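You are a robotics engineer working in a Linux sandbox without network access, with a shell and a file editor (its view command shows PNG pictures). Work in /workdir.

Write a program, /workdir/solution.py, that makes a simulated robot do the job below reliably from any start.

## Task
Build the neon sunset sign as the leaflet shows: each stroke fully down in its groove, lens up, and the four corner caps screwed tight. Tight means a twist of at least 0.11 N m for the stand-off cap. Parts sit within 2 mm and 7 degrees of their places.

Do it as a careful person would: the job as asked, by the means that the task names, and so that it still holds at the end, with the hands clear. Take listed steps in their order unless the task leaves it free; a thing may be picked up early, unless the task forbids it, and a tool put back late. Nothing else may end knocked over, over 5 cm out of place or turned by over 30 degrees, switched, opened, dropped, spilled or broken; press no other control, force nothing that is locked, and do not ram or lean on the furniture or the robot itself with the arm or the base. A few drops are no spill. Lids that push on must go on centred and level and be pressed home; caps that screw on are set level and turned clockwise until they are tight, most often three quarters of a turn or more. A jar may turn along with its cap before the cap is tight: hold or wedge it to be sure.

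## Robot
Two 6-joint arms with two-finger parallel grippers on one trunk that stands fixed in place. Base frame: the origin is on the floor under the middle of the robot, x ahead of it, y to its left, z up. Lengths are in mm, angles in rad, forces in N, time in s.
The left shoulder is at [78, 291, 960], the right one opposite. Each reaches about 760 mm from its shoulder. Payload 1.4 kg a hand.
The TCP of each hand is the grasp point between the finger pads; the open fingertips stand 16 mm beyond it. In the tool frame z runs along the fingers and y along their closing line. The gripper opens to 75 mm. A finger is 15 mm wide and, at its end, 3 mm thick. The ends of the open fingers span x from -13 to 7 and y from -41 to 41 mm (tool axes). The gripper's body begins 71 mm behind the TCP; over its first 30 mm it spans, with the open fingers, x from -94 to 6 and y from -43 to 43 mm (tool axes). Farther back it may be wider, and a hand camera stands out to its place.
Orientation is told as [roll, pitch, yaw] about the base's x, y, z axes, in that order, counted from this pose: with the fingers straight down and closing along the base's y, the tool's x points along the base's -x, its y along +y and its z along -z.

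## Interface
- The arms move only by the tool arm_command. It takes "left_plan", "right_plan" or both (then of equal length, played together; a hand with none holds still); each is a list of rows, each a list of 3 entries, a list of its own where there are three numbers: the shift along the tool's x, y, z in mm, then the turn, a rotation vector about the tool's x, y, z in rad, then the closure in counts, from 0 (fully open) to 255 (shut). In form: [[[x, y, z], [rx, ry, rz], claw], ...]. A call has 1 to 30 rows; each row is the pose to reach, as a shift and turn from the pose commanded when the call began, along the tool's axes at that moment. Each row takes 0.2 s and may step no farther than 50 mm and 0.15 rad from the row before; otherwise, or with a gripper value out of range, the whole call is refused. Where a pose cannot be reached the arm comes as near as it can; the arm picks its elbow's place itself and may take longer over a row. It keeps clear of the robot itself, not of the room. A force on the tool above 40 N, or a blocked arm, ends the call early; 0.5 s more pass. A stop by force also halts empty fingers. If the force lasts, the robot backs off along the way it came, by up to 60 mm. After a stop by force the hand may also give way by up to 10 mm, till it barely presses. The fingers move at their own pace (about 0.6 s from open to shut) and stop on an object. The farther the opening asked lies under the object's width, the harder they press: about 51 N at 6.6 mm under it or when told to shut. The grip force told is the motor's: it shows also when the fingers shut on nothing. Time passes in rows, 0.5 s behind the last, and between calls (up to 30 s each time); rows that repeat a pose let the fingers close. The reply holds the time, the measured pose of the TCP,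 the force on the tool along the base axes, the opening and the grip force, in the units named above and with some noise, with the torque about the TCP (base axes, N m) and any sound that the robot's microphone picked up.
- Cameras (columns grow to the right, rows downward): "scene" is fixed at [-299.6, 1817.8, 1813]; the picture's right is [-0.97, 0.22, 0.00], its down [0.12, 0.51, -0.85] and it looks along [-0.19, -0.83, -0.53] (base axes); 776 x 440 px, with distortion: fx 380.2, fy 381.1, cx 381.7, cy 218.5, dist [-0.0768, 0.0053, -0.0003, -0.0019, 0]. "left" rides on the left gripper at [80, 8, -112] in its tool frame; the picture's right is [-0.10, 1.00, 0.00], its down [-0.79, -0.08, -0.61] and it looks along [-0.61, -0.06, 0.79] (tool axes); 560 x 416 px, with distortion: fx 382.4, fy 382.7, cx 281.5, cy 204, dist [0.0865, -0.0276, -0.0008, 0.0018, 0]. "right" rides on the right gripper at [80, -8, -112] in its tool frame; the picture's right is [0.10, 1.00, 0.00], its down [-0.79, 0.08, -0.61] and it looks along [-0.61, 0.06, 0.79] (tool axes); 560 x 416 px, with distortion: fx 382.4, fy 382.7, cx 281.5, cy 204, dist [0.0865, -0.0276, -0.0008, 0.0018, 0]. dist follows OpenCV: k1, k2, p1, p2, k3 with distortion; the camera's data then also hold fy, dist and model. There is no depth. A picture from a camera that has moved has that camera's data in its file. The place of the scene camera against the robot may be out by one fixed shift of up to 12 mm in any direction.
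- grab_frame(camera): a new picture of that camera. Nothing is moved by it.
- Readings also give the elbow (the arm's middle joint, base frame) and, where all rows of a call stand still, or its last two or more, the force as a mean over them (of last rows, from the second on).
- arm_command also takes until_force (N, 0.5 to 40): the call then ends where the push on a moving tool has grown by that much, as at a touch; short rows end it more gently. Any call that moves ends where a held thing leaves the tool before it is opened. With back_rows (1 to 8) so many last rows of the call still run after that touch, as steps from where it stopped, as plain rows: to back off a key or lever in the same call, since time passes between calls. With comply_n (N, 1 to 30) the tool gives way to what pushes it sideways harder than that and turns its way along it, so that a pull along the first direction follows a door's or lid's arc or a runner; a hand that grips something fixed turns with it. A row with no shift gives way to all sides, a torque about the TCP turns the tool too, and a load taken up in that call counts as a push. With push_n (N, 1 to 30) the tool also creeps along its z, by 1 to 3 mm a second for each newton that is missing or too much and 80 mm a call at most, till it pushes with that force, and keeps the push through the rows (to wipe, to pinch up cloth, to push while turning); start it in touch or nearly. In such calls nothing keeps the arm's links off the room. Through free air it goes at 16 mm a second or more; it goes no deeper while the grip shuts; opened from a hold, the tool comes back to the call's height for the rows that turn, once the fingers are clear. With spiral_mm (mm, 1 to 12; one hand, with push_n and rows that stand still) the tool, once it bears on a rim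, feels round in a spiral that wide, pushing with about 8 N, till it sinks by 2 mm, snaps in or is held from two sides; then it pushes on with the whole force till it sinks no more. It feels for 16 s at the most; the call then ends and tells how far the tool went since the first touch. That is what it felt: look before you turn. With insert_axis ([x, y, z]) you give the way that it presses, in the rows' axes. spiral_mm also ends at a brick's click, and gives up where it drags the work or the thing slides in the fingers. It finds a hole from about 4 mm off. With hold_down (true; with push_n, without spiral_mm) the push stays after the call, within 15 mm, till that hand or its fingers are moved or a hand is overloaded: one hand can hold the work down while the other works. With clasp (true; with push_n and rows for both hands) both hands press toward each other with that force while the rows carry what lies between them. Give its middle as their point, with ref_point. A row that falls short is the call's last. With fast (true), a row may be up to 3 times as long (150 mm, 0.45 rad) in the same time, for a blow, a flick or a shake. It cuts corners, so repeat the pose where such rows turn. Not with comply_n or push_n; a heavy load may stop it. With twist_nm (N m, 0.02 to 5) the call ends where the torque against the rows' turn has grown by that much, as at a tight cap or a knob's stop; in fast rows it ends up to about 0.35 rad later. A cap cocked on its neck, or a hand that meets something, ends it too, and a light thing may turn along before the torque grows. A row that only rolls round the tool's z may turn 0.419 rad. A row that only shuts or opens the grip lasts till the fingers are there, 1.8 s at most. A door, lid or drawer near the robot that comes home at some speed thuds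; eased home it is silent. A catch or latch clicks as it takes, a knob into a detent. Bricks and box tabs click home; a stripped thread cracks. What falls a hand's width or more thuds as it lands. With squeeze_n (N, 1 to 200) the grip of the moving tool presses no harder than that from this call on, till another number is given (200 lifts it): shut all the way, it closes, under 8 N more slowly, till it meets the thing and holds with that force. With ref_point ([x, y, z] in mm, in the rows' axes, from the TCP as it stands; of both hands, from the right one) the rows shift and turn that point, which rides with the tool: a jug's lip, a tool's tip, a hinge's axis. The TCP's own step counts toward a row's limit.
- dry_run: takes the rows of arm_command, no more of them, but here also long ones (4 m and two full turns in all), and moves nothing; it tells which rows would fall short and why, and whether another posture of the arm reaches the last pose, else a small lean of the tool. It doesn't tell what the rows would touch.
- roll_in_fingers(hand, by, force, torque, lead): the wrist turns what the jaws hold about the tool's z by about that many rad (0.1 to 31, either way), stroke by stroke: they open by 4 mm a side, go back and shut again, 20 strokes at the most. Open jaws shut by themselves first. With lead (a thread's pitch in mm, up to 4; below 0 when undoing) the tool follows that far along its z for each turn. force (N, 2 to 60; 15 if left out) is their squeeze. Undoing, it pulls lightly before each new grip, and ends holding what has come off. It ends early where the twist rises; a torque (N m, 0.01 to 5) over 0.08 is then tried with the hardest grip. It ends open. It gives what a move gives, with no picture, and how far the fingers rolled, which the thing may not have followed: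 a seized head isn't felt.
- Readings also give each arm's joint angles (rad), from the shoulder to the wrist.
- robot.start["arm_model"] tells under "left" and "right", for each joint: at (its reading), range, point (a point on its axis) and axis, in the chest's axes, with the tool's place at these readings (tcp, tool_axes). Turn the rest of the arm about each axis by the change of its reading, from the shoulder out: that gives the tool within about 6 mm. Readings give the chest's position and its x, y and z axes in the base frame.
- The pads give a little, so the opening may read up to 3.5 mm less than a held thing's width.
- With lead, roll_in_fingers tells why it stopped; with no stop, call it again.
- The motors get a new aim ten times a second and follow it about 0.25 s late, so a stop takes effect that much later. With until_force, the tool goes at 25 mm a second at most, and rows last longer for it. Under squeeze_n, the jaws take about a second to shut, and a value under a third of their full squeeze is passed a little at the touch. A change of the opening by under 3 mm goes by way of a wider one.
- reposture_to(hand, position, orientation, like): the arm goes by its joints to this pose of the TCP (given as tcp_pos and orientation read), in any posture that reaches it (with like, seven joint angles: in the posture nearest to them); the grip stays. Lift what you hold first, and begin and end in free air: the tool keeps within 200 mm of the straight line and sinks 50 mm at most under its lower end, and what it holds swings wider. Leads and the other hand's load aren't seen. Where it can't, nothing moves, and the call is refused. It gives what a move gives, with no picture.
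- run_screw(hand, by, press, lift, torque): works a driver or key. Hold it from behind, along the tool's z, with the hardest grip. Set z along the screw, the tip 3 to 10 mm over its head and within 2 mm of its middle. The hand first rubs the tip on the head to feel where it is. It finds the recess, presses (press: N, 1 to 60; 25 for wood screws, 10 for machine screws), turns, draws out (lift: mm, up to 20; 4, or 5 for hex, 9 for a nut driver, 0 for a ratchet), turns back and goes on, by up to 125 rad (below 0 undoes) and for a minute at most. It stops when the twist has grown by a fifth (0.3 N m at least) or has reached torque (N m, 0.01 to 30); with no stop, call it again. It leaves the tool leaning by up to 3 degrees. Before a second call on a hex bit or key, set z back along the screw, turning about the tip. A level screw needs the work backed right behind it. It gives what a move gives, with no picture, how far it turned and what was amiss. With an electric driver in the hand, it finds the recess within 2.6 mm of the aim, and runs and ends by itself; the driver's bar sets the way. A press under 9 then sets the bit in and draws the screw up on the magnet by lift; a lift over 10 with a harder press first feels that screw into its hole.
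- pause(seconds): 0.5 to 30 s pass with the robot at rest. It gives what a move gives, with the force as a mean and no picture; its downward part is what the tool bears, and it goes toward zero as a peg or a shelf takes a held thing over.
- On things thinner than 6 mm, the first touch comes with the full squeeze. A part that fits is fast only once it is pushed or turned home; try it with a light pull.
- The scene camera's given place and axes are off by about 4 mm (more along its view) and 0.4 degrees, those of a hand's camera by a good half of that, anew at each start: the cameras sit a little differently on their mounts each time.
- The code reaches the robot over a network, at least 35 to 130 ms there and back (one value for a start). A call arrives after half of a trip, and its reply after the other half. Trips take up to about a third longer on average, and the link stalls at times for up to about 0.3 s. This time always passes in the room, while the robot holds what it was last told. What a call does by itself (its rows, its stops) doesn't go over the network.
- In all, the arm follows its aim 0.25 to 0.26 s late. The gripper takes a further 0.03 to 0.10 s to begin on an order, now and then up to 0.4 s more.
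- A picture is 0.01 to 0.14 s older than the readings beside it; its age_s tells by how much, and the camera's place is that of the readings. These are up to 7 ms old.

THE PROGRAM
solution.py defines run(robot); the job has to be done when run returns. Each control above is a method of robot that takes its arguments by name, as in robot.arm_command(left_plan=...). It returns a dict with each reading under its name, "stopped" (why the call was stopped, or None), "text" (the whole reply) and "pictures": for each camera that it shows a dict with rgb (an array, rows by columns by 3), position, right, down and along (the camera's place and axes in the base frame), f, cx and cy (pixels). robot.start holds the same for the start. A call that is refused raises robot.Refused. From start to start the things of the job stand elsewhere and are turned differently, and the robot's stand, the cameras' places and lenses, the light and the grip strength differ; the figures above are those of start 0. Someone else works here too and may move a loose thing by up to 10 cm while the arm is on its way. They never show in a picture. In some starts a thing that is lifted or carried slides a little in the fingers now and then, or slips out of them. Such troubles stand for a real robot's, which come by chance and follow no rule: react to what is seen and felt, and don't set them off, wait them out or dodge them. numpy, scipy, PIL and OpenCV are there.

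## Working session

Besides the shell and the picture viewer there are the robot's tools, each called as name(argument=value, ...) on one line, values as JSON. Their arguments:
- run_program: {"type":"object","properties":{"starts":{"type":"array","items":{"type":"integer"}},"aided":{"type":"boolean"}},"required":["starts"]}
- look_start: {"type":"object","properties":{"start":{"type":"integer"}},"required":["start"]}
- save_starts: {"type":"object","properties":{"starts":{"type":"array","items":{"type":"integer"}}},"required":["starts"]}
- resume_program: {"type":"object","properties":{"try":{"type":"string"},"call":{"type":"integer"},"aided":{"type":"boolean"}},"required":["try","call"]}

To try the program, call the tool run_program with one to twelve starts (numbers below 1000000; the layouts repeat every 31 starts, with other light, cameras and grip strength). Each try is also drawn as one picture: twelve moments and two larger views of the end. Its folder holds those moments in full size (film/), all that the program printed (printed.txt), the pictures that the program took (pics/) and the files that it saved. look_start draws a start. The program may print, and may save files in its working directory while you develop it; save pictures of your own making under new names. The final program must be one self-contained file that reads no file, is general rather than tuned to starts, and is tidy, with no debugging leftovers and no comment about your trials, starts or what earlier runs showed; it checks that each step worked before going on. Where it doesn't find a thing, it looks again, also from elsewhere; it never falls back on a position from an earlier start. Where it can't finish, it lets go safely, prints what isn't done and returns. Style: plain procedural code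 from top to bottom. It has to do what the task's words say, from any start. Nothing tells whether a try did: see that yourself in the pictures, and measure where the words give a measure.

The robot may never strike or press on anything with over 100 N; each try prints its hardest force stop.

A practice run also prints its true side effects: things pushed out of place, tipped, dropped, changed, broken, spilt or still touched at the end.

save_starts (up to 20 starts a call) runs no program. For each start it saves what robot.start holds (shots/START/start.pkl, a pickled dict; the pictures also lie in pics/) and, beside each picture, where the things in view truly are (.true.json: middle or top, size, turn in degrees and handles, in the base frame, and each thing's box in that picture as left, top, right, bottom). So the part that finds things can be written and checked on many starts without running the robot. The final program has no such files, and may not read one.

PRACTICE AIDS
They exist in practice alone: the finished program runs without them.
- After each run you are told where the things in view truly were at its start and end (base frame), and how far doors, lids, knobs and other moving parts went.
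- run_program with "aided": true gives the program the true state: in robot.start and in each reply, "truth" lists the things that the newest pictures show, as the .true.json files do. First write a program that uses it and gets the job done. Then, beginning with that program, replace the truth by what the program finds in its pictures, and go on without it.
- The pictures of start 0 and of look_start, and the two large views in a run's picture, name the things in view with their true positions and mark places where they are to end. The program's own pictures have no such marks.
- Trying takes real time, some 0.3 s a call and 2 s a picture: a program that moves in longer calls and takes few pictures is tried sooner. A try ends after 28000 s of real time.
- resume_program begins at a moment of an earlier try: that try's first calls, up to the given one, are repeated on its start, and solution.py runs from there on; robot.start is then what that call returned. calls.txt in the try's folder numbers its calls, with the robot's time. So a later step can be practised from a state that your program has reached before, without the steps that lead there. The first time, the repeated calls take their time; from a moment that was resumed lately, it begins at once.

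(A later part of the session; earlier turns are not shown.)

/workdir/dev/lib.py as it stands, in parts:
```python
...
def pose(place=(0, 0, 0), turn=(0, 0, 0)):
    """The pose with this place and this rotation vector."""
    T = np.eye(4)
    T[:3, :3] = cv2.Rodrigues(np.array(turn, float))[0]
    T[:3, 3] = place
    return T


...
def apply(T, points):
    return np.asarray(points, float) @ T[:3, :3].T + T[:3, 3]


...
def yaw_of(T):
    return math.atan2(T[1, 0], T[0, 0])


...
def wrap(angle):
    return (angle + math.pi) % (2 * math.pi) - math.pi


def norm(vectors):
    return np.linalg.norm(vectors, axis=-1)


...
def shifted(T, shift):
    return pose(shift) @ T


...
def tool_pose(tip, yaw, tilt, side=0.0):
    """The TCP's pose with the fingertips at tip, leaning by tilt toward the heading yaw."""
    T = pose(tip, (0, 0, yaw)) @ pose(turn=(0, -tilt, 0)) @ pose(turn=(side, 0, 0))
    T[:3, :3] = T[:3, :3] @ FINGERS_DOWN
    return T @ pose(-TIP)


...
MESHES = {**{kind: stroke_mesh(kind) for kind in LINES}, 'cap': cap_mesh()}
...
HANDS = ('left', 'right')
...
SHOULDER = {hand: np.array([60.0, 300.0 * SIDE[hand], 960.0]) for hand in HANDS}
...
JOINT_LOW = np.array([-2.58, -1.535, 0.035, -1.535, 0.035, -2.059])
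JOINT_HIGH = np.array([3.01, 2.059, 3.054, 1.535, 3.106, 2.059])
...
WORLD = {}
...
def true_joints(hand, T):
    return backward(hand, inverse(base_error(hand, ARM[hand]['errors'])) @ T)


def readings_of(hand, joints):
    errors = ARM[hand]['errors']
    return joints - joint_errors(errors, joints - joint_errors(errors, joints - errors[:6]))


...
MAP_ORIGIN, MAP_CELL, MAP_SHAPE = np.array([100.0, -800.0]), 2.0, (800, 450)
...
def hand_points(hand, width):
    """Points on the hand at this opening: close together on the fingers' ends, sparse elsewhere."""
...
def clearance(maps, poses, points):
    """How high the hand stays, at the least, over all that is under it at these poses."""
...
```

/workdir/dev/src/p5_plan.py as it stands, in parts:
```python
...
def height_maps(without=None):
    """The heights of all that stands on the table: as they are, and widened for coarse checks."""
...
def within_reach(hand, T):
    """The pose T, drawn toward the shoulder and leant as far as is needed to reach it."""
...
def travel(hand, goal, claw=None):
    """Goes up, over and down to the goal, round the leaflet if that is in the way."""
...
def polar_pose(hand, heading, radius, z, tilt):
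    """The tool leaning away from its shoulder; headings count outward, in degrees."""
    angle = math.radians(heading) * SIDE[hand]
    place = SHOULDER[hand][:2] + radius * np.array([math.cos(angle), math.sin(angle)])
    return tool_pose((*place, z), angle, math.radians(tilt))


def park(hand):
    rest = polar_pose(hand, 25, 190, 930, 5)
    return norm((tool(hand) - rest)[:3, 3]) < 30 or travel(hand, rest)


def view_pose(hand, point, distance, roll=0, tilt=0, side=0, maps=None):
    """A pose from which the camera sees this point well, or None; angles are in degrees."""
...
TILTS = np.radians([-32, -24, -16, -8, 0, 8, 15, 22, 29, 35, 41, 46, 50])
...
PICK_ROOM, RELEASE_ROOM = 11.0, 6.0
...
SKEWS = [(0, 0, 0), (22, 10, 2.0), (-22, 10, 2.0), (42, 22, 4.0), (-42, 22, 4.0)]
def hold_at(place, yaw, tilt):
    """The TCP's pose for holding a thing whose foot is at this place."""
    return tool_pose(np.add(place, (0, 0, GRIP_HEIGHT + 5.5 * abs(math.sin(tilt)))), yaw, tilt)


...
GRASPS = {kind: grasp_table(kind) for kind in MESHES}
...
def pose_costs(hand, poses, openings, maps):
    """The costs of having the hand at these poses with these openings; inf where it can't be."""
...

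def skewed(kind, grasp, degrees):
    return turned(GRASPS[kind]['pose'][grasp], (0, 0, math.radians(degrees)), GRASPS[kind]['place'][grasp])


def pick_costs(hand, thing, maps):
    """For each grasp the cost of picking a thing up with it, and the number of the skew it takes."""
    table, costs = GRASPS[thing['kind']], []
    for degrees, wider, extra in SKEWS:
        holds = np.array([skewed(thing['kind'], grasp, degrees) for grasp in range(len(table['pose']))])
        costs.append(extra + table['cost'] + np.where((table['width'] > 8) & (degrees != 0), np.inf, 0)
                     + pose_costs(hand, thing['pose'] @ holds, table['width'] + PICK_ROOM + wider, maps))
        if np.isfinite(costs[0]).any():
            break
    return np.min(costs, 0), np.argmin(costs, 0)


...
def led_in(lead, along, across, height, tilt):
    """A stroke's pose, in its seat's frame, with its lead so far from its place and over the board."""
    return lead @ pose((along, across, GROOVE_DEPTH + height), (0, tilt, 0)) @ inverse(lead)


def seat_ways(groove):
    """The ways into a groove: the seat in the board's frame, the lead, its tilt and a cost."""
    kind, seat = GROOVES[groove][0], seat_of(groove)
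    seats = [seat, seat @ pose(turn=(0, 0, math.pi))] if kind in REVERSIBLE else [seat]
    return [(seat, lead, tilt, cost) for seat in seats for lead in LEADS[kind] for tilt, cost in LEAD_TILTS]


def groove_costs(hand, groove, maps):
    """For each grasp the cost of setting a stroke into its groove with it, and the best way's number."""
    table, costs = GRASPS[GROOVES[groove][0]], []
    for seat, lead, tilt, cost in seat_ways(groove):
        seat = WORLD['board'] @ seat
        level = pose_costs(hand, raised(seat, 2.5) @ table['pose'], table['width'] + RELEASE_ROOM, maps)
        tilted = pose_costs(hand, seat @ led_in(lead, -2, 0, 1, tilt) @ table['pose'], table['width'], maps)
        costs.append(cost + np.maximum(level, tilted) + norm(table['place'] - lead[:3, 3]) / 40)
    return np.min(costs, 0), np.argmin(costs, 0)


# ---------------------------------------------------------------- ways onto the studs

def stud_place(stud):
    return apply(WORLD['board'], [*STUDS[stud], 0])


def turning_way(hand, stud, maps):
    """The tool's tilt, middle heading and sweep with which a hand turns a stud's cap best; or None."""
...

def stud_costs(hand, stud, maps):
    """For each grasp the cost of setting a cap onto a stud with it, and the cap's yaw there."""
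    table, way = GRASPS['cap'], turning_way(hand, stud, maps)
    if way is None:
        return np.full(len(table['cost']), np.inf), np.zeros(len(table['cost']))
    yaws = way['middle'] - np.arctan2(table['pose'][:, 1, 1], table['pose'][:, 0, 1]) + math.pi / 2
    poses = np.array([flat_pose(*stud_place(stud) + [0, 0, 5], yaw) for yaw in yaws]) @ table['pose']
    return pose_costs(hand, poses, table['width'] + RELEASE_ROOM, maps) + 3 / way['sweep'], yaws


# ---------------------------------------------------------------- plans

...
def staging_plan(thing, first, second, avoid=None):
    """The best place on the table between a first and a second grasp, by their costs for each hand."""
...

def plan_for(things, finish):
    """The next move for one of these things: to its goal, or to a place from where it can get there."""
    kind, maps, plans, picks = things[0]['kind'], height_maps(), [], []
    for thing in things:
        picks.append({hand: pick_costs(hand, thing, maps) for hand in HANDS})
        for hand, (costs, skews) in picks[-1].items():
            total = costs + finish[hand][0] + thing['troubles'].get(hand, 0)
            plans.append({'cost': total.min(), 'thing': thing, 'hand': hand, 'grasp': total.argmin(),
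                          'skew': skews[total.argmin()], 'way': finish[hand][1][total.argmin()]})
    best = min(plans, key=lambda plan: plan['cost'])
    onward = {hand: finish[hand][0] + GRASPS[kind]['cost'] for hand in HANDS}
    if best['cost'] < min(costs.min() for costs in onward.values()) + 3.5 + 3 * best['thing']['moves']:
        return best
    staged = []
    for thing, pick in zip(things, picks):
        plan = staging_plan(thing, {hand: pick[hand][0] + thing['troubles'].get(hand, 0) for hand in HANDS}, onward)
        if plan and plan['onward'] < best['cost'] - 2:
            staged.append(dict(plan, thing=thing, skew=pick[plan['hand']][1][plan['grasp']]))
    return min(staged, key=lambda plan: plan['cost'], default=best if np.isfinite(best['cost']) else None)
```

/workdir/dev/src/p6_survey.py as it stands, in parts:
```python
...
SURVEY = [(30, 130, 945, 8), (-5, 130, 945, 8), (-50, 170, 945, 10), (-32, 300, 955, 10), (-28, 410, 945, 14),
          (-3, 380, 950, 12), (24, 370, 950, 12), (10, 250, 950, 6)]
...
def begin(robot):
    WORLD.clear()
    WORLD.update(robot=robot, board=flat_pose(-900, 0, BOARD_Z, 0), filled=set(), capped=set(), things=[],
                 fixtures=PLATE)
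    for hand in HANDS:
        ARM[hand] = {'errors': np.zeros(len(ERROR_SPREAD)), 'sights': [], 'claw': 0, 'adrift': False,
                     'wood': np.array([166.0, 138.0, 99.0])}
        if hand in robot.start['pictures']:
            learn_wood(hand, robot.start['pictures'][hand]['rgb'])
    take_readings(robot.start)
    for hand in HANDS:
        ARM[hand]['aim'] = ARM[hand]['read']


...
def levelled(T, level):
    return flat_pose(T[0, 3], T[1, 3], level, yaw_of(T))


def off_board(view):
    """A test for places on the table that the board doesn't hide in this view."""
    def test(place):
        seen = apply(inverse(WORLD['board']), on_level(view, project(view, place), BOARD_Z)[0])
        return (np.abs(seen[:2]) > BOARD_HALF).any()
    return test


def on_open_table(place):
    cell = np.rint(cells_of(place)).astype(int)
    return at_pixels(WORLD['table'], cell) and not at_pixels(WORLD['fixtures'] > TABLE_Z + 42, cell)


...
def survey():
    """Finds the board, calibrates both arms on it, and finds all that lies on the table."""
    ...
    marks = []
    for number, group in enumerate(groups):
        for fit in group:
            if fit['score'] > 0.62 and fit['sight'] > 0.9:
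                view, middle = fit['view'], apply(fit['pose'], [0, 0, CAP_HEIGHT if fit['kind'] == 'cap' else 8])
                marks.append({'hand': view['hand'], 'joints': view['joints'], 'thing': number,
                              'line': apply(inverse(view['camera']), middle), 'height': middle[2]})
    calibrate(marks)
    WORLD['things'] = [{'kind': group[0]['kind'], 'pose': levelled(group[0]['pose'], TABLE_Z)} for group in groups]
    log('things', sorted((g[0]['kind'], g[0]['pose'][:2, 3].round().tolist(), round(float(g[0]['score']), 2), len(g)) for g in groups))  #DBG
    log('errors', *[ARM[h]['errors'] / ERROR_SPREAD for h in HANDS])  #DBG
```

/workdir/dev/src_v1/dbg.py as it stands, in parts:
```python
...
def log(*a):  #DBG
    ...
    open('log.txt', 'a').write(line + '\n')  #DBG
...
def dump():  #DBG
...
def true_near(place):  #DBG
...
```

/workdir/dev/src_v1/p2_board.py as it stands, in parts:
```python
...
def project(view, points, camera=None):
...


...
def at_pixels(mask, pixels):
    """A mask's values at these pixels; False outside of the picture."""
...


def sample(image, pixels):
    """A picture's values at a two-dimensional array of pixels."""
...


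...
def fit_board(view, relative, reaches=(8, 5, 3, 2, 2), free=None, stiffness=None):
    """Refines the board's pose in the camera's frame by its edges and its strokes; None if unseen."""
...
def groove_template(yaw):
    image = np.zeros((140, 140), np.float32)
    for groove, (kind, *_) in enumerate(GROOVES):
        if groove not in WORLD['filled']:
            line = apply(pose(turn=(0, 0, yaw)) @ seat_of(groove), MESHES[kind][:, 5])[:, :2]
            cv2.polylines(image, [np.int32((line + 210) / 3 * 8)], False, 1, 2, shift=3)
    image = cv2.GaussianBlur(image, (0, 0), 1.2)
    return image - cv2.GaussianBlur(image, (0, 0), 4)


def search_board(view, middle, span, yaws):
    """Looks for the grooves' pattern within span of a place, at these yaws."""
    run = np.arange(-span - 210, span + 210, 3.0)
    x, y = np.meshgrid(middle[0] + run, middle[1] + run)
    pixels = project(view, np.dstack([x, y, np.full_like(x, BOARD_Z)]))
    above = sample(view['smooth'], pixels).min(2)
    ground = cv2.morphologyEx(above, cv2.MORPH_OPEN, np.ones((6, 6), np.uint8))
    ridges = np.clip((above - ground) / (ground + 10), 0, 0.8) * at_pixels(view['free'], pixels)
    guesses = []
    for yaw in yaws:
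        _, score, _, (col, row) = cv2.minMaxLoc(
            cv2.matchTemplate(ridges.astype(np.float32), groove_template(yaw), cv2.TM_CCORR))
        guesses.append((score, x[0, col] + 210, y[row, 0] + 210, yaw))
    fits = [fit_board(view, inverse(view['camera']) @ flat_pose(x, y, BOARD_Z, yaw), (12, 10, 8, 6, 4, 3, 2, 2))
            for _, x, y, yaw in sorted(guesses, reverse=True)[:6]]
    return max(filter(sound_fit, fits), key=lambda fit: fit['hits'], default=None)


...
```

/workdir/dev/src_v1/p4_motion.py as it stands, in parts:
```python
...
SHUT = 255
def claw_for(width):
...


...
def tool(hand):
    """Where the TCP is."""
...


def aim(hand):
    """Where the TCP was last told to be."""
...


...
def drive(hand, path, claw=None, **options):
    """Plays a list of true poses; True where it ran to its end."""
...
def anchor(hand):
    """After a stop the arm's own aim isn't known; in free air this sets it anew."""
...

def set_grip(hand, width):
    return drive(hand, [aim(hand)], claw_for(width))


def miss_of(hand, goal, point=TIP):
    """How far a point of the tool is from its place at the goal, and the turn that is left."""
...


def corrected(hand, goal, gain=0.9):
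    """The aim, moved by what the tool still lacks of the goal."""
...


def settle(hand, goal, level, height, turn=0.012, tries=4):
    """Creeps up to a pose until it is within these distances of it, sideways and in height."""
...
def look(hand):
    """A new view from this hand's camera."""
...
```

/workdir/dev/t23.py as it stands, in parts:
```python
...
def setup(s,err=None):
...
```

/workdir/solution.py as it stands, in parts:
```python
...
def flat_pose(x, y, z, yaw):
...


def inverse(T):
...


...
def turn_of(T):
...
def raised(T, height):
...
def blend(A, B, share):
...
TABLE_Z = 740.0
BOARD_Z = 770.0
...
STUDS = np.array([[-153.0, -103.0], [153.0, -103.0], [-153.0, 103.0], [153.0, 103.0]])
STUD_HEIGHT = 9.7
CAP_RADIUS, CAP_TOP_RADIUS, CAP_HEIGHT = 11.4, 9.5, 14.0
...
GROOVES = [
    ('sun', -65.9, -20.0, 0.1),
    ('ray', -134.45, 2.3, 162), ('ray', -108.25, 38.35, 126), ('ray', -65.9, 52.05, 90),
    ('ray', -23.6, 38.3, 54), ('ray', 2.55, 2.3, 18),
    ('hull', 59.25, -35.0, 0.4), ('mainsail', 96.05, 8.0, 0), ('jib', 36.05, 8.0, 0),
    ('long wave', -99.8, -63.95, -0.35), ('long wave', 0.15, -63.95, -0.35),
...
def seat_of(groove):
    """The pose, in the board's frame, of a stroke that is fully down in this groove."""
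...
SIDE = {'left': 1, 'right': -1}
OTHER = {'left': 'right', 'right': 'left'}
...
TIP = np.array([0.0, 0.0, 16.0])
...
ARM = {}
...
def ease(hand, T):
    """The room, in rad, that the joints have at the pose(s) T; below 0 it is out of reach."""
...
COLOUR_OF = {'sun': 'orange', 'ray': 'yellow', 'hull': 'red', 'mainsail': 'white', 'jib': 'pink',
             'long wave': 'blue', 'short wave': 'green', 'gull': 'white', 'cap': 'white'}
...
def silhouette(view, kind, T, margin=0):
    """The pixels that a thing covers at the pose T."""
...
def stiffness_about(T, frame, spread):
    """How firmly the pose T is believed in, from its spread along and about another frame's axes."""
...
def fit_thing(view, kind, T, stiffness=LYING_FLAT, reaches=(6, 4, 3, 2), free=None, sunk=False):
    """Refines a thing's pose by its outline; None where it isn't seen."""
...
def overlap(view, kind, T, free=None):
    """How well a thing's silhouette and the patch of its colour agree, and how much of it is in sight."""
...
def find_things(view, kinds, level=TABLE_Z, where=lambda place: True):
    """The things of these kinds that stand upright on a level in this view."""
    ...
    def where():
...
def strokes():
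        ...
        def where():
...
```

```bash
cd /workdir/dev; cat > t24.py <<'E'
from t23 import *
setup(0); flat=[np.full(MAP_SHAPE,740,np.float32)]*2
rs=np.arange(560,790,2.0)
print('tilt: reach(elbow>.42)/reach(>.3)/clearance for rolls 0 30 60 90 115')
for tilt in (40,46,50,54,58,62,66,70):
    out=[]
    for roll in (0,30,60,90,112):
        T=tool_pose((0,300,749),0,math.radians(tilt)); T=T@pose(turn=(0,0,math.radians(roll)))
        P=np.array([shifted(T,(60+r,0,0)) for r in rs]); q=true_joints('left',P); rd=readings_of('left',q)
        ok=((rd>JOINT_LOW+.02)&(rd<JOINT_HIGH-.02)).all(1)
        f=lambda e:(rs[ok&(q[:,2]>e)].max() if (ok&(q[:,2]>e)).any() else 0)
        out.append('%3.0f/%3.0f/%3.0f'%(f(.42),f(.3),clearance(flat,P[0],hand_points('left',0))))
    print(tilt,*out,sep='   ')
for s in (12,17,20,23,28,26,27):
    setup(s)
    for t in WORLD['things']:
        P=apply(t['pose'],MESHES[t['kind']][:,5]); h=min(HANDS,key=lambda h:norm((P-SHOULDER[h])[:,:2]).min()); r=norm((P-SHOULDER[h])[:,:2])
        if r.min()>655: print(s,t['kind'],h,t['pose'][:2,3],r.min().round(),r.max().round(),'axis vs radial',round(math.degrees(wrap(yaw_of(t['pose'])-math.atan2(*(t['pose'][:3,3]-SHOULDER[h])[1::-1])))))
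E
python t24.py; cat x_first.py | head -30; grep -l "pull\|drag" x_*.py t*.py
```

```text
tilt: reach(elbow>.42)/reach(>.3)/clearance for rolls 0 30 60 90 115
40   664/666/  5   668/670/  5   680/682/  5   696/698/  6   708/710/  5
46   686/688/  5   690/692/  4   700/702/  4   714/716/  6   726/728/  5
50   702/702/  5   704/706/  4   714/716/  4   726/728/  6   736/738/ -2
54   714/716/ -3   716/718/  3   724/726/  4   736/738/  6   744/746/-10
58   726/728/-14   728/730/ -5   734/736/  4   744/746/  6   750/752/-18
62   736/738/-25   738/740/-15   742/744/  3   750/752/  2   754/756/-26
66   746/746/-36   746/748/-26   750/752/ -3   754/756/ -5   758/760/-34
70   752/754/-47   754/754/-36   754/756/-10   758/760/-12   760/760/-42
12 ray right [ 758. -145.] 698.0 732.0 axis vs radial -169
12 mainsail left [773. 195.] 678.0 761.0 axis vs radial 43
17 sun left [755. 267.] 663.0 734.0 axis vs radial 11
17 ray right [ 767. -402.] 707.0 722.0 axis vs radial 115
17 short wave left [752. 180.] 683.0 723.0 axis vs radial -136
20 long wave right [710. -72.] 667.0 712.0 axis vs radial 56
23 long wave right [ 729. -457.] 684.0 691.0 axis vs radial -94
28 ray right [ 751. -169.] 699.0 708.0 axis vs radial -107
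28 ray left [684.  60.] 661.0 676.0 axis vs radial -63
26 sun left [773. 262.] 674.0 743.0 axis vs radial -23
def work(robot):
    begin(robot)
    survey()
    for groove, (kind, *_) in enumerate(GROOVES):
        plans = [(direct_plan(t, seats_for(groove), 2), t) for t in WORLD['things'] if t['kind'] == kind]
        plans = [p for p in plans if p[0]]
        if not plans: log('NO PLAN', groove); continue
        plan, thing = min(plans, key=lambda p: p[0]['cost'])
        hand = plan['hand']
        log('PLAN', groove, kind, hand, plan['cost'], thing['pose'][:2, 3], 'tilt', 180 - lean_of(GRASPS[kind]['pose'][plan['grasp']]), GRASPS[kind]['width'][plan['grasp']])
        park(OTHER[hand])
        held = pick(hand, thing, plan['grasp'])
        if held: insert(hand, held, groove, plan['target'])
def run(robot):
    t0=time.time()
    try: work(robot)
    finally: print('real', time.time()-t0); dump()
```

```bash
cd /workdir/dev; python - <<'E'
s=open('src/p5_plan.py').read()
a=s.index('def groove_costs'); b=s.index('# ---------------------------------------------------------------- ways onto')
s=s[:a]+'''def way_costs(hand, groove, holds, widths, maps):
    """The costs of each way into a groove (rows) with each of these holds on the stroke (columns)."""
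    costs = []
    for seat, lead, tilt, cost in seat_ways(groove):
        seat = WORLD['board'] @ seat
        level = pose_costs(hand, raised(seat, 2.5) @ holds, widths + RELEASE_ROOM, maps)
        tilted = pose_costs(hand, seat @ led_in(lead, -2, 0, 1, tilt) @ holds, widths, maps)
        lever = norm((holds @ [*TIP, 1])[:, :2] - lead[:2, 3])
        costs.append(cost + np.maximum(level, tilted) + lever / 40)
    return np.array(costs)


def groove_costs(hand, groove, maps):
    """For each grasp, the cost of setting a stroke into its groove with it."""
    table = GRASPS[GROOVES[groove][0]]
    return way_costs(hand, groove, table['pose'], table['width'], maps).min(0)


'''+s[b:]
a=s.index('def stud_costs'); b=s.index('# ---------------------------------------------------------------- plans')
s=s[:a]+'''def heading_of(T):
    """The heading that a tool with a level closing line leans along."""
    return np.arctan2(-T[..., 0, 1], T[..., 1, 1])


def stud_costs(hand, stud, maps):
    """For each grasp, the cost of setting a cap onto a stud with it."""
    table, way = GRASPS['cap'], turning_way(hand, stud, maps)
    if way is None:
        return np.full(len(table['cost']), np.inf)
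    caps = np.array([flat_pose(*stud_place(stud) + [0, 0, 5], way['middle'] - own) for own in heading_of(table['pose'])])
    return pose_costs(hand, caps @ table['pose'], table['width'] + RELEASE_ROOM, maps) + 3 / way['sweep']


'''+s[b:]
s=s[:s.index('def plan_for')]+'''def plan_for(things, finish):
    """The next move for one of these things: to its goal, or to a place from where it can get there."""
    kind, maps, plans, picks = things[0]['kind'], height_maps(), [], []
    for thing in things:
        picks.append({hand: pick_costs(hand, thing, maps) for hand in HANDS})
        for hand, (costs, skews) in picks[-1].items():
            total = costs + finish[hand] + (np.inf if thing['askew'] else 0)
            plans.append({'cost': total.min(), 'thing': thing, 'hand': hand, 'grasp': total.argmin(),
                          'skew': skews[total.argmin()]})
    best = min(plans, key=lambda plan: plan['cost'])
    onward = {hand: finish[hand] + GRASPS[kind]['cost'] for hand in HANDS}
    if best['cost'] < min(costs.min() for costs in onward.values()) + 3.5 + 3 * best['thing']['moves']:
        return best
    staged = []
    for thing, pick in zip(things, picks):
        plan = staging_plan(thing, {hand: pick[hand][0] for hand in HANDS}, onward)
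        if plan and plan['onward'] < best['cost'] - 2:
            staged.append(dict(plan, thing=thing, skew=pick[plan['hand']][1][plan['grasp']]))
    return min(staged, key=lambda plan: plan['cost'], default=best if np.isfinite(best['cost']) else None)
'''
s=s.replace('''        costs.append(extra + table['cost'] + np.where(''','''        costs.append(extra + table['cost'] + thing['troubles'][hand] + np.where(''')
s=s.replace('''def skewed(kind''','''def new_thing(kind, T, askew=False):
    """A loose thing; one that may not stand level is askew, and troubles mark grasps that failed."""
    return {'kind': kind, 'pose': T, 'askew': askew, 'moves': 0,
            'troubles': {hand: np.zeros(len(GRASPS[kind]['cost'])) for hand in HANDS}}


def blame(thing, hand, grasp):
    """Makes a grasp, and those like it, less likely to be chosen again."""
    axes = GRASPS[thing['kind']]['pose'][:, :3, :3]
    thing['troubles'][hand] += 1.5 * np.exp(-((axes - axes[grasp]) ** 2).sum((1, 2)) / 0.3)


def skewed(kind''')
open('src/p5_plan.py','w').write(s)

s=open('src/p6_survey.py').read()
s=s.replace("[{'kind': group[0]['kind'], 'pose': levelled(group[0]['pose'], TABLE_Z)} for group in groups]","[new_thing(group[0]['kind'], levelled(group[0]['pose'], TABLE_Z)) for group in groups]")
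s=s.replace("'claw': 0, 'adrift': False,","'claw': 0, 'adrift': False, 'held': None,")
open('src/p6_survey.py','w').write(s)

s=open('src/p2_board.py').read()
s=s.replace('''        if groove not in WORLD['filled']:
            line = apply(pose(turn=(0, 0, yaw)) @ seat_of(groove), MESHES[kind][:, 5])[:, :2]
            cv2.polylines(image, [np.int32((line + 210) / 3 * 8)], False, 1, 2, shift=3)
''','''        line = apply(pose(turn=(0, 0, yaw)) @ seat_of(groove), MESHES[kind][:, 5])[:, :2]
        cv2.polylines(image, [np.int32((line + 210) / 3 * 8)], False, 1, 2, shift=3)
''')
s=s.replace('''    pixels = project(view, np.dstack([x, y, np.full_like(x, BOARD_Z)]))
    above = sample(view['smooth'], pixels).min(2)
    ground = cv2.morphologyEx(above, cv2.MORPH_OPEN, np.ones((6, 6), np.uint8))''','''    begun = bool(WORLD['filled'])
    pixels = project(view, np.dstack([x, y, np.full_like(x, BOARD_Z + 3 * begun)]))
    above = (np.max if begun else np.min)(sample(view['smooth'], pixels), 2)
    ground = cv2.morphologyEx(above, cv2.MORPH_OPEN, np.ones((6 + 2 * begun,) * 2, np.uint8))''')
open('src/p2_board.py','w').write(s)

s=open('src/p4_motion.py').read()
s=s.replace('''def set_grip(hand, width):
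    return drive(hand, [aim(hand)], claw_for(width))
''','''def set_grip(hand, width, **options):
    return drive(hand, [aim(hand)], claw_for(width), **options)


def unload(hand):
    """Takes the push off the tool, so that it doesn't jump when it lets go."""
    drive(hand, [blend(aim(hand), tool(hand), 0.6), tool(hand), tool(hand)])


def rise(hand, height):
    return drive(hand, [within_reach(hand, raised(tool(hand), share * height + 4)) for share in (0.3, 1)])
''')
open('src/p4_motion.py','w').write(s)
E
cat > src/p7_work.py <<'E'

# ---------------------------------------------------------------- looking again

def known(kind):
    return [thing for thing in WORLD['things'] if thing['kind'] == kind]


def forget(thing):
    WORLD['things'] = [other for other in WORLD['things'] if other is not thing]


def nearer_hand(point):
    return min(HANDS, key=lambda hand: norm(point - SHOULDER[hand]))


def visit(hand, T):
    """A view from this pose, with the other arm out of the way."""
    park(OTHER[hand])
    travel(hand, T, SHUT)
    return look(hand)


def views_of(point, distance):
    """Views of a point, one after the other, from ever other sides."""
    first = nearer_hand(point)
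    for hand, roll, tilt in ((first, 0, 0), (first, 60, 10), (OTHER[first], 0, 10), (first, -60, 10)):
        T = view_pose(hand, point, distance, roll * SIDE[hand], tilt)
        if T is not None:
            yield visit(hand, T)


def loose_pixels(view):
    """The free pixels less those of the grooves, the studs and all that sits in or on them."""
    board, mask = WORLD['board'], view['free'].copy()
    for groove, (kind, *_) in enumerate(GROOVES):
        if groove in WORLD['filled']:
            mask[silhouette(view, kind, board @ seat_of(groove), 3) > 0] = 0
    for stud in WORLD['capped']:
        mask[silhouette(view, 'cap', pose(stud_place(stud) + [0, 0, 2]), 5) > 0] = 0
    return mask


def without_grooves(view, mask):
    """A mask less the empty grooves, whose floors look like white strokes."""
    mask = mask.copy()
    for groove, (kind, *_) in enumerate(GROOVES):
        pixels = project(view, apply(WORLD['board'] @ seat_of(groove), MESHES[kind][:, [1, 9]] + [0, 0, 1]))
        if groove not in WORLD['filled'] and at_pixels(view['free'], pixels).any():
            cv2.polylines(mask, [np.int32(pixels[:, 0]), np.int32(pixels[:, 1])], False, 0, 3)
            cv2.fillPoly(mask, [np.int32(np.vstack([pixels[:, 0], pixels[::-1, 1]]))], 0)
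    return mask


def take_in(view, kind):
    """Notes a thing of this kind that the view shows and that isn't known yet; True if there is one."""
    mask, beside_board = loose_pixels(view), off_board(view)
    loose = dict(view, free=without_grooves(view, mask) if COLOUR_OF[kind] == 'white' else mask)
    kinds = [other for other, colour in COLOUR_OF.items() if colour == COLOUR_OF[kind]]
    fits = (find_things(loose, kinds, TABLE_Z, lambda place: on_open_table(place) and beside_board(place))
            + find_things(loose, kinds, BOARD_Z, lambda place: not beside_board(place)))
    log('  take_in', kind, [(f['kind'], f['pose'][:3, 3].round().tolist(), round(float(f['score']), 2)) for f in fits])  #DBG
    new = [fit for fit in fits if fit['kind'] == kind and fit['score'] > 0.42
           and all(norm((fit['pose'] - thing['pose'])[:2, 3]) > 13 for thing in known(kind))]
    if new:
        T = max(new, key=lambda fit: fit['score'])['pose']
        on_board = T[2, 3] > TABLE_Z + 15
        WORLD['things'].append(new_thing(kind, levelled(T, BOARD_Z - 2 if on_board else TABLE_Z), askew=on_board))
    return bool(new)


def search(kind, near):
    """Looks for a missing thing, first near a place and then all over the table."""
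    log('SEARCH', kind, near)  #DBG
    if any(take_in(view, kind) for view in views_of(near, 270)):
        return True
    poses = [(hand, polar_pose(hand, *spot)) for hand in HANDS for spot in SURVEY]
    poses.sort(key=lambda entry: (entry[0] != nearer_hand(near), norm(entry[1][:2, 3] - near[:2]) // 150))
    return any(take_in(visit(hand, T), kind) for hand, T in poses)


def see_board(view, near, hidden=0):
    """Measures where the board lies as this hand sees it in this posture; False if it isn't seen."""
    board, about = WORLD['board'], pose((near[0], near[1], BOARD_Z))
    view = dict(view, free=view['free'] & (1 - hidden))
    fit = fit_board(view, inverse(view['camera']) @ board,
                    stiffness=stiffness_about(board, about, (3, 3, 1.0, 0.004, 0.004, 0.02)))
    if fit:  #DBG
        d = inverse(about) @ view['camera'] @ fit['relative'] @ inverse(board) @ about  #DBG
        log('  board', d[:3, 3], np.degrees(turn_of(d)), fit['hits'], fit['share'])  #DBG
    if not fit or fit['hits'] < 35 or fit['share'] < 0.52:
        return False
    WORLD['board'] = view['camera'] @ fit['relative']
    return True


def find_board(view, hidden=0):
    """Finds the board anew after it has moved."""
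    board = WORLD['board']
    fit = search_board(dict(view, free=view['free'] & (1 - hidden)), board[:2, 3], 120,
                       yaw_of(board) + np.radians(np.arange(-30, 31, 3)))
    log('  find_board', fit and (fit['hits'], fit['share'], (view['camera'] @ fit['relative'])[:3, 3]))  #DBG
    if fit:
        WORLD['board'] = levelled(view['camera'] @ fit['relative'], BOARD_Z)
    return fit is not None


# ---------------------------------------------------------------- picking up and putting down

def holding(hand):
    held = ARM[hand]['held']
    return held is not None and -4.5 < ARM[hand]['width'] - GRASPS[held['kind']]['width'][held['grasp']] < 3


def held_pose(hand):
    return tool(hand) @ ARM[hand]['held']['grip']


def held_pixels(view):
    held = ARM[view['hand']]['held']
    return silhouette(view, held['kind'], held_pose(view['hand']), 4) if held else 0


def refit(view, thing):
    """Corrects a thing's pose from close by; False if it isn't there."""
    stiffness = np.diag(1 / np.square([30, 30, 0.05, 0.003, 0.003, 0.001 if thing['kind'] == 'cap' else 1.0]))
    fit = fit_thing(view, thing['kind'], thing['pose'], stiffness, (10, 7, 5, 3, 2))
    if fit:  #DBG
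        log('  refit', thing['kind'], (fit['pose'] - thing['pose'])[:3, 3], math.degrees(wrap(yaw_of(fit['pose']) - yaw_of(thing['pose']))), fit['hits'], fit['share'], overlap(view, thing['kind'], fit['pose']))  #DBG
    if not fit or fit['share'] < 0.35:
        return False
    thing['pose'] = fit['pose']
    return True


def see_grip(view, spread=(2, 2, 0.03, 0.001, 0.001, 0.05)):
    """Measures how the held thing lies in the fingers."""
    hand, held = view['hand'], ARM[view['hand']]['held']
    fit = fit_thing(view, held['kind'], held_pose(hand), np.diag(1 / np.square(spread)), (7, 5, 3, 2, 2))
    if fit:  #DBG
        d = inverse(held_pose(hand)) @ fit['pose']  #DBG
        log('  grip', d[:3, 3], np.degrees(turn_of(d)), fit['hits'], fit['share'])  #DBG
    if fit and fit['share'] > 0.3:
        held['grip'] = inverse(tool(hand)) @ fit['pose']


def let_go(hand, room):
    unload(hand)
    set_grip(hand, ARM[hand]['width'] + room)
    ARM[hand]['held'] = None
    rise(hand, 38)


def find_dropped(hand):
    """Looks for the thing that this hand has lost."""
    kind, below = ARM[hand]['held']['kind'], apply(tool(hand), TIP) * [1, 1, 0] + [0, 0, TABLE_Z + 15]
    log('DROPPED', kind, below, ARM[hand]['width'])  #DBG
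    ARM[hand]['held'] = None
    set_grip(hand, ARM[hand]['width'] + PICK_ROOM)
    rise(hand, 30)
    search(kind, below)


def pick(plan):
    """Takes a thing as planned; False, with what is known brought up to date, where that fails."""
    hand, thing, grasp = plan['hand'], plan['thing'], plan['grasp']
    kind, planned, (degrees, wider, _) = thing['kind'], thing['pose'], SKEWS[plan['skew']]
    table, hold = GRASPS[kind], skewed(kind, grasp, degrees)
    park(OTHER[hand])
    travel(hand, within_reach(hand, raised(planned @ hold, 40)), claw_for(table['width'][grasp] + PICK_ROOM + wider))
    view = look(hand)
    if not refit(view, thing):
        forget(thing)
        if not take_in(view, kind):
            search(kind, planned[:3, 3])
        return False
    if norm((thing['pose'] - planned)[:3, 3]) > 12 or abs(wrap(yaw_of(thing['pose']) - yaw_of(planned))) > 0.25:
        return False
    settle(hand, raised(thing['pose'] @ hold, 14), 2.0, 4, 0.02, 2)
    refit(look(hand), thing)
    if settle(hand, thing['pose'] @ hold, 1.3, 1.0, 0.02) or norm(miss_of(hand, thing['pose'] @ hold)[0]) < 4:
        set_grip(hand, 0, squeeze_n=200)
    aligned = thing['pose'] @ hold @ inverse(table['pose'][grasp])
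    ARM[hand]['held'] = dict(thing, grasp=grasp, grip=inverse(tool(hand)) @ aligned)
    log('closed', ARM[hand]['width'], WORLD['reply'][hand + '_grasp_force'])  #DBG
    if not holding(hand):
        blame(thing, hand, grasp)
        let_go(hand, max(PICK_ROOM, table['width'][grasp] + PICK_ROOM - ARM[hand]['width']))
        return False
    forget(thing)
    see_grip(look(hand), (3 + wider / 4, 3 + wider / 4, 0.03, 0.001, 0.001, 0.08))
    return True


def carry(hand, T):
    """Brings the held thing to the pose T; False, after a search for it, if it is lost on the way."""
    for _ in range(2):
        if travel(hand, within_reach(hand, T @ inverse(ARM[hand]['held']['grip']))) or not holding(hand):
            break
    if not holding(hand):
        find_dropped(hand)
    return holding(hand)


def put_down(hand, place):
    """Sets the held thing down on the table."""
    held = ARM[hand]['held']
    if not carry(hand, raised(place, 8)):
        return
    see_grip(look(hand))
    goal = place @ inverse(held['grip'])
    sideways = (corrected(hand, goal) - goal)[:3, 3] * [1, 1, 0]
    for depth in (6, 10):
        drive(hand, [shifted(goal, sideways - [0, 0, share * depth]) for share in (0.4, 0.8, 1, 1)])
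        if held_pose(hand)[2, 3] < TABLE_Z + 1.2:
            break
    log('DOWN', held['kind'], (held_pose(hand) - place)[:3, 3])  #DBG
    thing = dict(held, pose=levelled(held_pose(hand), TABLE_Z), askew=False, moves=held['moves'] + 1)
    let_go(hand, PICK_ROOM)
    WORLD['things'].append(thing)


def set_aside(hand, finish):
    """Puts the held thing on a free place from where it can be taken to its goal afresh."""
    held = ARM[hand]['held']
    blame(held, hand, held['grasp'])
    costs = GRASPS[held['kind']]['cost']
    first = {other: np.where((np.arange(len(costs)) == held['grasp']) & (other == hand), 0, np.inf) for other in HANDS}
    plan = staging_plan(held, first, {other: finish[other] + costs + held['troubles'][other] for other in HANDS})
    plan = plan or staging_plan(held, first, first)
    put_down(hand, plan['place'] if plan else held['pose'])


def fetch(kind, finish):
    """Gets a thing into a hand that can bring it to its goal; the hand, or None."""
    for _ in range(9):
        if not known(kind) and not search(kind, WORLD['board'][:3, 3]):
            return None
        plan = plan_for(known(kind), finish)
        log('PLAN', kind, plan and (plan['hand'], round(plan['cost'], 1), plan['thing']['pose'][:3, 3].round().tolist(), 'tilt', round(math.degrees(TILTS[plan['grasp'] % len(TILTS)])), 'skew', int(plan['skew']), plan['place'][:2, 3].tolist() if 'place' in plan else ''))  #DBG
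        if plan is None:
            return None
        if pick(plan):
            if 'place' not in plan:
                return plan['hand']
            put_down(plan['hand'], plan['place'])
    return None


def hover(hand, goal):
    """Carries the held thing over a place on the board, goal(), and measures both; False if that fails."""
    WORLD['board'] = levelled(WORLD['board'], BOARD_Z)
    for height in (0, 70, 0, 130, 0):
        if not carry(hand, raised(goal(), height)):
            return False
        view = look(hand)
        see_grip(view)
        if height:
            find_board(view, held_pixels(view))
        elif see_board(view, goal()[:3, 3], held_pixels(view)):
            return True
    return True


# ---------------------------------------------------------------- setting a stroke in

PRESS = 11.0


def press_in(hand, seat, lead, tilt):
    """From above its groove, works a stroke's lead in and then lowers the rest; True if it went down."""
    grip, frame = ARM[hand]['held']['grip'], seat @ lead

    def lead_place():
        log('  I', off_lead(hand, frame, lead))  #DBG
        return apply(inverse(frame) @ held_pose(hand), lead[:3, 3])

    def path(steps):
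        return [seat @ led_in(lead, along + bias[0], across + bias[1], -press, share * tilt) @ inverse(grip)
                for along, across, press, share in steps]

    # The arm rests some millimetres off its aim, and it takes about five more to make it push.
    bias = apply(inverse(frame) @ aim(hand) @ grip, lead[:3, 3]) - lead_place()
    drive(hand, path([(-2.5, 0, -4, 1), (-2.5, 0, 1, 1), (-2.5, 0, 1, 1)]))
    bias += 0.8 * ([-2.5, 0, 0] - lead_place())
    drive(hand, path([(-2.5, 0, share * PRESS, 1) for share in (0.4, 0.7, 1, 1)]))
    place = lead_place()
    if place[2] > 2.2:
        bias += 0.6 * ([-2.5, 0, 0] - place)
        side = -np.sign(place[1]) or 1
        drive(hand, path([(-2.5, side * across, PRESS, 1) for across in (3, 5.5, 7.5, 3, -1, -4, -6, -8, -3, 1, 4, 0)]))
        lead_place()  #DBG
    drive(hand, path([(along, across, PRESS + 1, 1) for along, across in
                      ((1, 0), (3, 4), (4.5, 5), (6, -1), (7, -5), (8, -4), (8, 2))]))
    lowest = lead_place()[2]
    drive(hand, path([(8, across, PRESS + 2, share) for across, share in
                      ((4, 0.85), (0, 0.7), (-4, 0.55), (-3, 0.45), (3, 0.35), (4, 0.25), (-2, 0.12), (-4, 0), (3, 0))]))
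    for _ in range(2):
        lead_place()  #DBG
        drive(hand, path([(along, across, PRESS + 3, 0) for along, across in
                          ((4, 7), (-2, 6), (-5, 0), (-1, -7), (6, -6), (8, 0), (2, 0))]))
        height = lead_place()[2]
        if height < 1.9 or height < min(lowest + 1.5, 3.0):
            return holding(hand)
    return False


def seat_offset(view, groove):
    """How far a stroke appears from its seat at the most; None where the view doesn't tell."""
    kind, seat = GROOVES[groove][0], seat_of(groove)
    if not see_board(view, (WORLD['board'] @ seat)[:3, 3], silhouette(view, kind, WORLD['board'] @ seat, 7)):
        return None
    T, line = WORLD['board'] @ seat, MESHES[kind][:, 5]
    fit = fit_thing(view, kind, T, np.diag(1 / np.square([5, 5, 0.02, 0.001, 0.001, 0.2])), (8, 5, 3, 2), sunk=True)
    offset = norm(apply(fit['pose'], line) - apply(T, line)).max() if fit and fit['share'] > 0.3 else np.inf
    log('  offset', groove, offset, fit and (fit['hits'], round(fit['share'], 2)), true_near(T[:3, 3]))  #DBG
    return offset


def side_views(hand, groove):
    """Views of a groove from its sides, where a stroke's height shows."""
    seat, maps, poses = WORLD['board'] @ seat_of(groove), height_maps(), []
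    for yaw in yaw_of(seat) + np.radians([90, -90, 65, -65, 115, -115, 40, -40, 140, -140]):
        for tilt in np.radians([15, 25]):
            T = tool_pose(seat[:3, 3] + [-12 * math.cos(yaw), -12 * math.sin(yaw), 62], yaw, tilt)
            if ease(hand, T) > 0.03 and clearance(maps, T, hand_points(hand, 40)) > 15:
                poses.append((3 * abs(math.cos(yaw - yaw_of(seat))) + norm(turn_of(inverse(tool(hand)) @ T)), yaw, T))
                break
    while poses:
        _, yaw, T = min(poses, key=lambda entry: entry[0])
        poses = [entry for entry in poses if abs(wrap(entry[1] - yaw)) > 0.6]
        travel(hand, T, claw_for(50))
        yield look(hand)
    yield from views_of(seat[:3, 3], 220)


def is_seated(hand, groove):
    """Looks from up to four sides whether a stroke is down in its groove."""
    offsets = []
    for count, view in enumerate(side_views(hand, groove)):
        offset = seat_offset(view, groove)
        offsets += [] if offset is None else [offset]
        if offsets and (offsets[0] < 1.4 or len(offsets) > 1 and max(offsets) < 2.0):
            return True
        if len(offsets) == 3 or count == 3 or len(offsets) == 2 and min(offsets) > 2.5:
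            break
    return not offsets or np.median(offsets) < 2.0


def try_groove(hand, groove):
    """Tries the two best ways into a groove with the held stroke; True if it is down."""
    held, ways = ARM[hand]['held'], seat_ways(groove)
    costs = way_costs(hand, groove, inverse(held['grip'])[None], GRASPS[held['kind']]['width'][[held['grasp']]],
                      height_maps())[:, 0]
    for _ in range(2):
        seat, lead, tilt, _ = ways[np.argmin(costs)]
        log('WAY', groove, round(math.degrees(yaw_of(lead))), round(math.degrees(tilt)), costs.min(), 'elbow', ARM[hand]['joints'][2])  #DBG
        costs[np.argmin(costs)] += 1.2
        if not hover(hand, lambda: WORLD['board'] @ seat @ led_in(lead, -2.5, 0, 11, tilt)):
            return False
        if press_in(hand, WORLD['board'] @ seat, lead, tilt):
            return True
        log('NOT DOWN')  #DBG
        unload(hand)
    return False


def build_stroke(groove):
    kind = GROOVES[groove][0]
    for _ in range(4):
        maps = height_maps()
        finish = {hand: groove_costs(hand, groove, maps) for hand in HANDS}
        hand = fetch(kind, finish)
        if hand is None:
            return False
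        if try_groove(hand, groove):
            let_go(hand, RELEASE_ROOM)
            if is_seated(hand, groove):
                WORLD['filled'].add(groove)
                return True
            log('NOT SEATED', groove)  #DBG
            seat = WORLD['board'] @ seat_of(groove)
            if not any(take_in(view, kind) for view in views_of(seat[:3, 3], 220)):
                WORLD['things'].append(new_thing(kind, raised(seat, 2.4), askew=True))
        elif holding(hand):
            set_aside(hand, finish)
    return False


# ---------------------------------------------------------------- screwing a cap on

CAP_OPENING = 2 * CAP_RADIUS + 8
TIGHT_TWIST = 0.17


def press_on(hand, stud, heading):
    """Brings the held cap down over a stud; True if the stud went into it."""
    held = ARM[hand]['held']

    def goal(x, y, height):
        return flat_pose(*stud_place(stud) + [x, y, height], heading - heading_of(inverse(held['grip'])))

    def cap_place():
        log('  C', held_pose(hand)[:3, 3] - stud_place(stud))  #DBG
        return held_pose(hand)[:3, 3] - stud_place(stud)

    def path(steps):
        return [goal(x + bias[0], y + bias[1], height) @ inverse(held['grip']) for x, y, height in steps]

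    for _ in range(3):
        if not hover(hand, lambda: goal(0, 0, STUD_HEIGHT + 11)):
            return False
        bias = (aim(hand) @ held['grip'] - held_pose(hand))[:3, 3]
        drive(hand, path([(0, 0, STUD_HEIGHT + height) for height in (4, -1, -1)]))
        bias -= 0.8 * cap_place()
        drive(hand, path([(0, 0, STUD_HEIGHT - share * PRESS) for share in (0.4, 0.7, 1, 1)]))
        for radius in (4.5, 6, 7.5, None):
            place = cap_place()
            if place[2] < STUD_HEIGHT - 2.5:
                drive(hand, path([(x, y, -6) for x, y in ((3, 0), (0, 3), (-3, 0), (0, -3), (0, 0))]))
                cap_place()  #DBG
                return holding(hand)
            if radius:
                bias -= 0.6 * place
                drive(hand, path([(radius * math.cos(angle), radius * math.sin(angle), STUD_HEIGHT - PRESS)
                                  for angle in np.arange(12) * math.pi / 5] + [(0, 0, STUD_HEIGHT - PRESS)]))
        unload(hand)
    return False


def tighten(hand, stud):
    """Turns a cap, stroke by stroke, until two strokes running have met the twist of a tight one."""
    way = turning_way(hand, stud, height_maps())
    if way is None:
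        return False
    first, last = way['middle'] + way['sweep'] / 2, way['middle'] - way['sweep'] / 2
    log('TURNING', stud, hand, np.degrees([way['tilt'], way['sweep']]))  #DBG

    def hold(heading):
        return hold_at(stud_place(stud) + [0, 0, 3], heading, way['tilt'])

    def heading():
        return way['middle'] + wrap(heading_of(tool(hand)) - way['middle'])

    def arc_to(end, step):
        return [hold(angle) for angle in np.linspace(heading(), end, math.ceil(abs(end - heading()) / step) + 2)[1:]]

    total, stops, misses, unseen = 0.0, 0, 0, np.inf
    travel(hand, within_reach(hand, raised(hold(first), 25)), claw_for(CAP_OPENING + 4))
    while stops < 2 and total < 14 * math.pi and misses < 4:
        if unseen > 7:
            view, unseen = look(hand), 0
            see_board(view, stud_place(stud), silhouette(view, 'cap', pose(stud_place(stud) + [0, 0, 3]), 6))
            log('  cap', true_near(stud_place(stud)))  #DBG
        anchor(hand)
        settle(hand, hold(first), 2.5, 3.5, 0.1, 2)
        set_grip(hand, 0, squeeze_n=35)
        start, gripped = heading(), ARM[hand]['width'] > 2 * CAP_RADIUS - 5
        ran = gripped and drive(hand, arc_to(last, 0.13), twist_nm=TIGHT_TWIST)
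        angle, gripped = start - heading(), ARM[hand]['width'] > 2 * CAP_RADIUS - 5
        log('TURN', ran, math.degrees(angle), math.degrees(total), miss_of(hand, hold(heading()))[0], ARM[hand]['width'], WORLD['reply'][hand + '_grasp_force'])  #DBG
        total, unseen = total + angle, unseen + angle
        stops = 0 if ran or not gripped else stops + 1 if angle < 0.6 else 1
        set_grip(hand, CAP_OPENING)
        if not gripped:
            misses, unseen = misses + 1, np.inf
            rise(hand, 25)
            travel(hand, within_reach(hand, raised(hold(first), 25)))
        elif stops < 2:
            drive(hand, arc_to(first, 0.28), fast=True)
    rise(hand, 38)
    return stops == 2


def cap_height(view, stud):
    """How high a cap's foot stands over the board; None if no cap is seen on the stud."""
    see_board(view, stud_place(stud), silhouette(view, 'cap', pose(stud_place(stud) + [0, 0, 3]), 6))
    fit = fit_thing(view, 'cap', pose(stud_place(stud) + [0, 0, 2.5]),
                    np.diag(1 / np.square([0.03, 0.03, 10, 0.001, 0.001, 0.001])), (8, 5, 3, 2))
    log('  cap height', fit and (fit['pose'][2, 3] - stud_place(stud)[2], fit['share']), true_near(stud_place(stud)))  #DBG
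    return fit['pose'][2, 3] - stud_place(stud)[2] if fit and fit['share'] > 0.3 else None


def build_cap(stud):
    for _ in range(4):
        maps = height_maps()
        finish = {hand: stud_costs(hand, stud, maps) for hand in HANDS}
        hand = fetch('cap', finish)
        if hand is None:
            return False
        if press_on(hand, stud, turning_way(hand, stud, maps)['middle']):
            let_go(hand, RELEASE_ROOM + 3)
            cap_height(look(hand), stud)  #DBG
            tight = tighten(hand, stud)
            cap_height(look(hand), stud)
            WORLD['capped'].add(stud)
            return tight
        if holding(hand):
            set_aside(hand, finish)
    return False
E
cat > src/p8_main.py <<'E'


# ---------------------------------------------------------------- the job

def work(robot):
    begin(robot)
    survey()
    undone = []
    for groove, (kind, *_) in enumerate(GROOVES):
        log('GROOVE', groove, kind)  #DBG
        if not build_stroke(groove):
            undone.append(kind)
            log('FAILED', groove)  #DBG
    for stud in sorted(range(len(STUDS)), key=lambda stud: -stud_place(stud)[0]):
        log('STUD', stud)  #DBG
        if not build_cap(stud):
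            undone.append('cap')
            log('FAILED cap', stud)  #DBG
    for hand in HANDS:
        park(hand)
    print('Not done: ' + ', '.join(undone) if undone else 'The sign is built.')


def run(robot):
    try:  #DBG
        work(robot)
    finally:  #DBG
        dump()  #DBG
E
cat >> src/dbg.py <<'E'
def off_lead(hand, frame, lead):  #DBG
    d = inverse(frame) @ held_pose(hand) @ lead  #DBG
    return np.r_[d[:3, 3], np.degrees(turn_of(d))].round(1)  #DBG
E
./mk.sh; python -m pyflakes ../solution.py 2>&1 | head; python - <<'E'
import ast,builtins,sys
src=open('/workdir/solution.py').read(); t=ast.parse(src)
top={n.name for n in ast.walk(t) if isinstance(n,ast.FunctionDef)}|{n.id for n in ast.walk(t) if isinstance(n,ast.Name) and isinstance(n.ctx,ast.Store)}|{a.arg for n in ast.walk(t) if isinstance(n,ast.arguments) for a in n.args+n.kwonlyargs+[x for x in (n.vararg,n.kwarg) if x]}|{(a.asname or a.name) for n in ast.walk(t) if isinstance(n,(ast.Import,ast.ImportFrom)) for a in n.names}|set(dir(builtins))
print({n.id for n in ast.walk(t) if isinstance(n,ast.Name)}-top)
E
```

```text
python3.13: No module named pyflakes
set()
```

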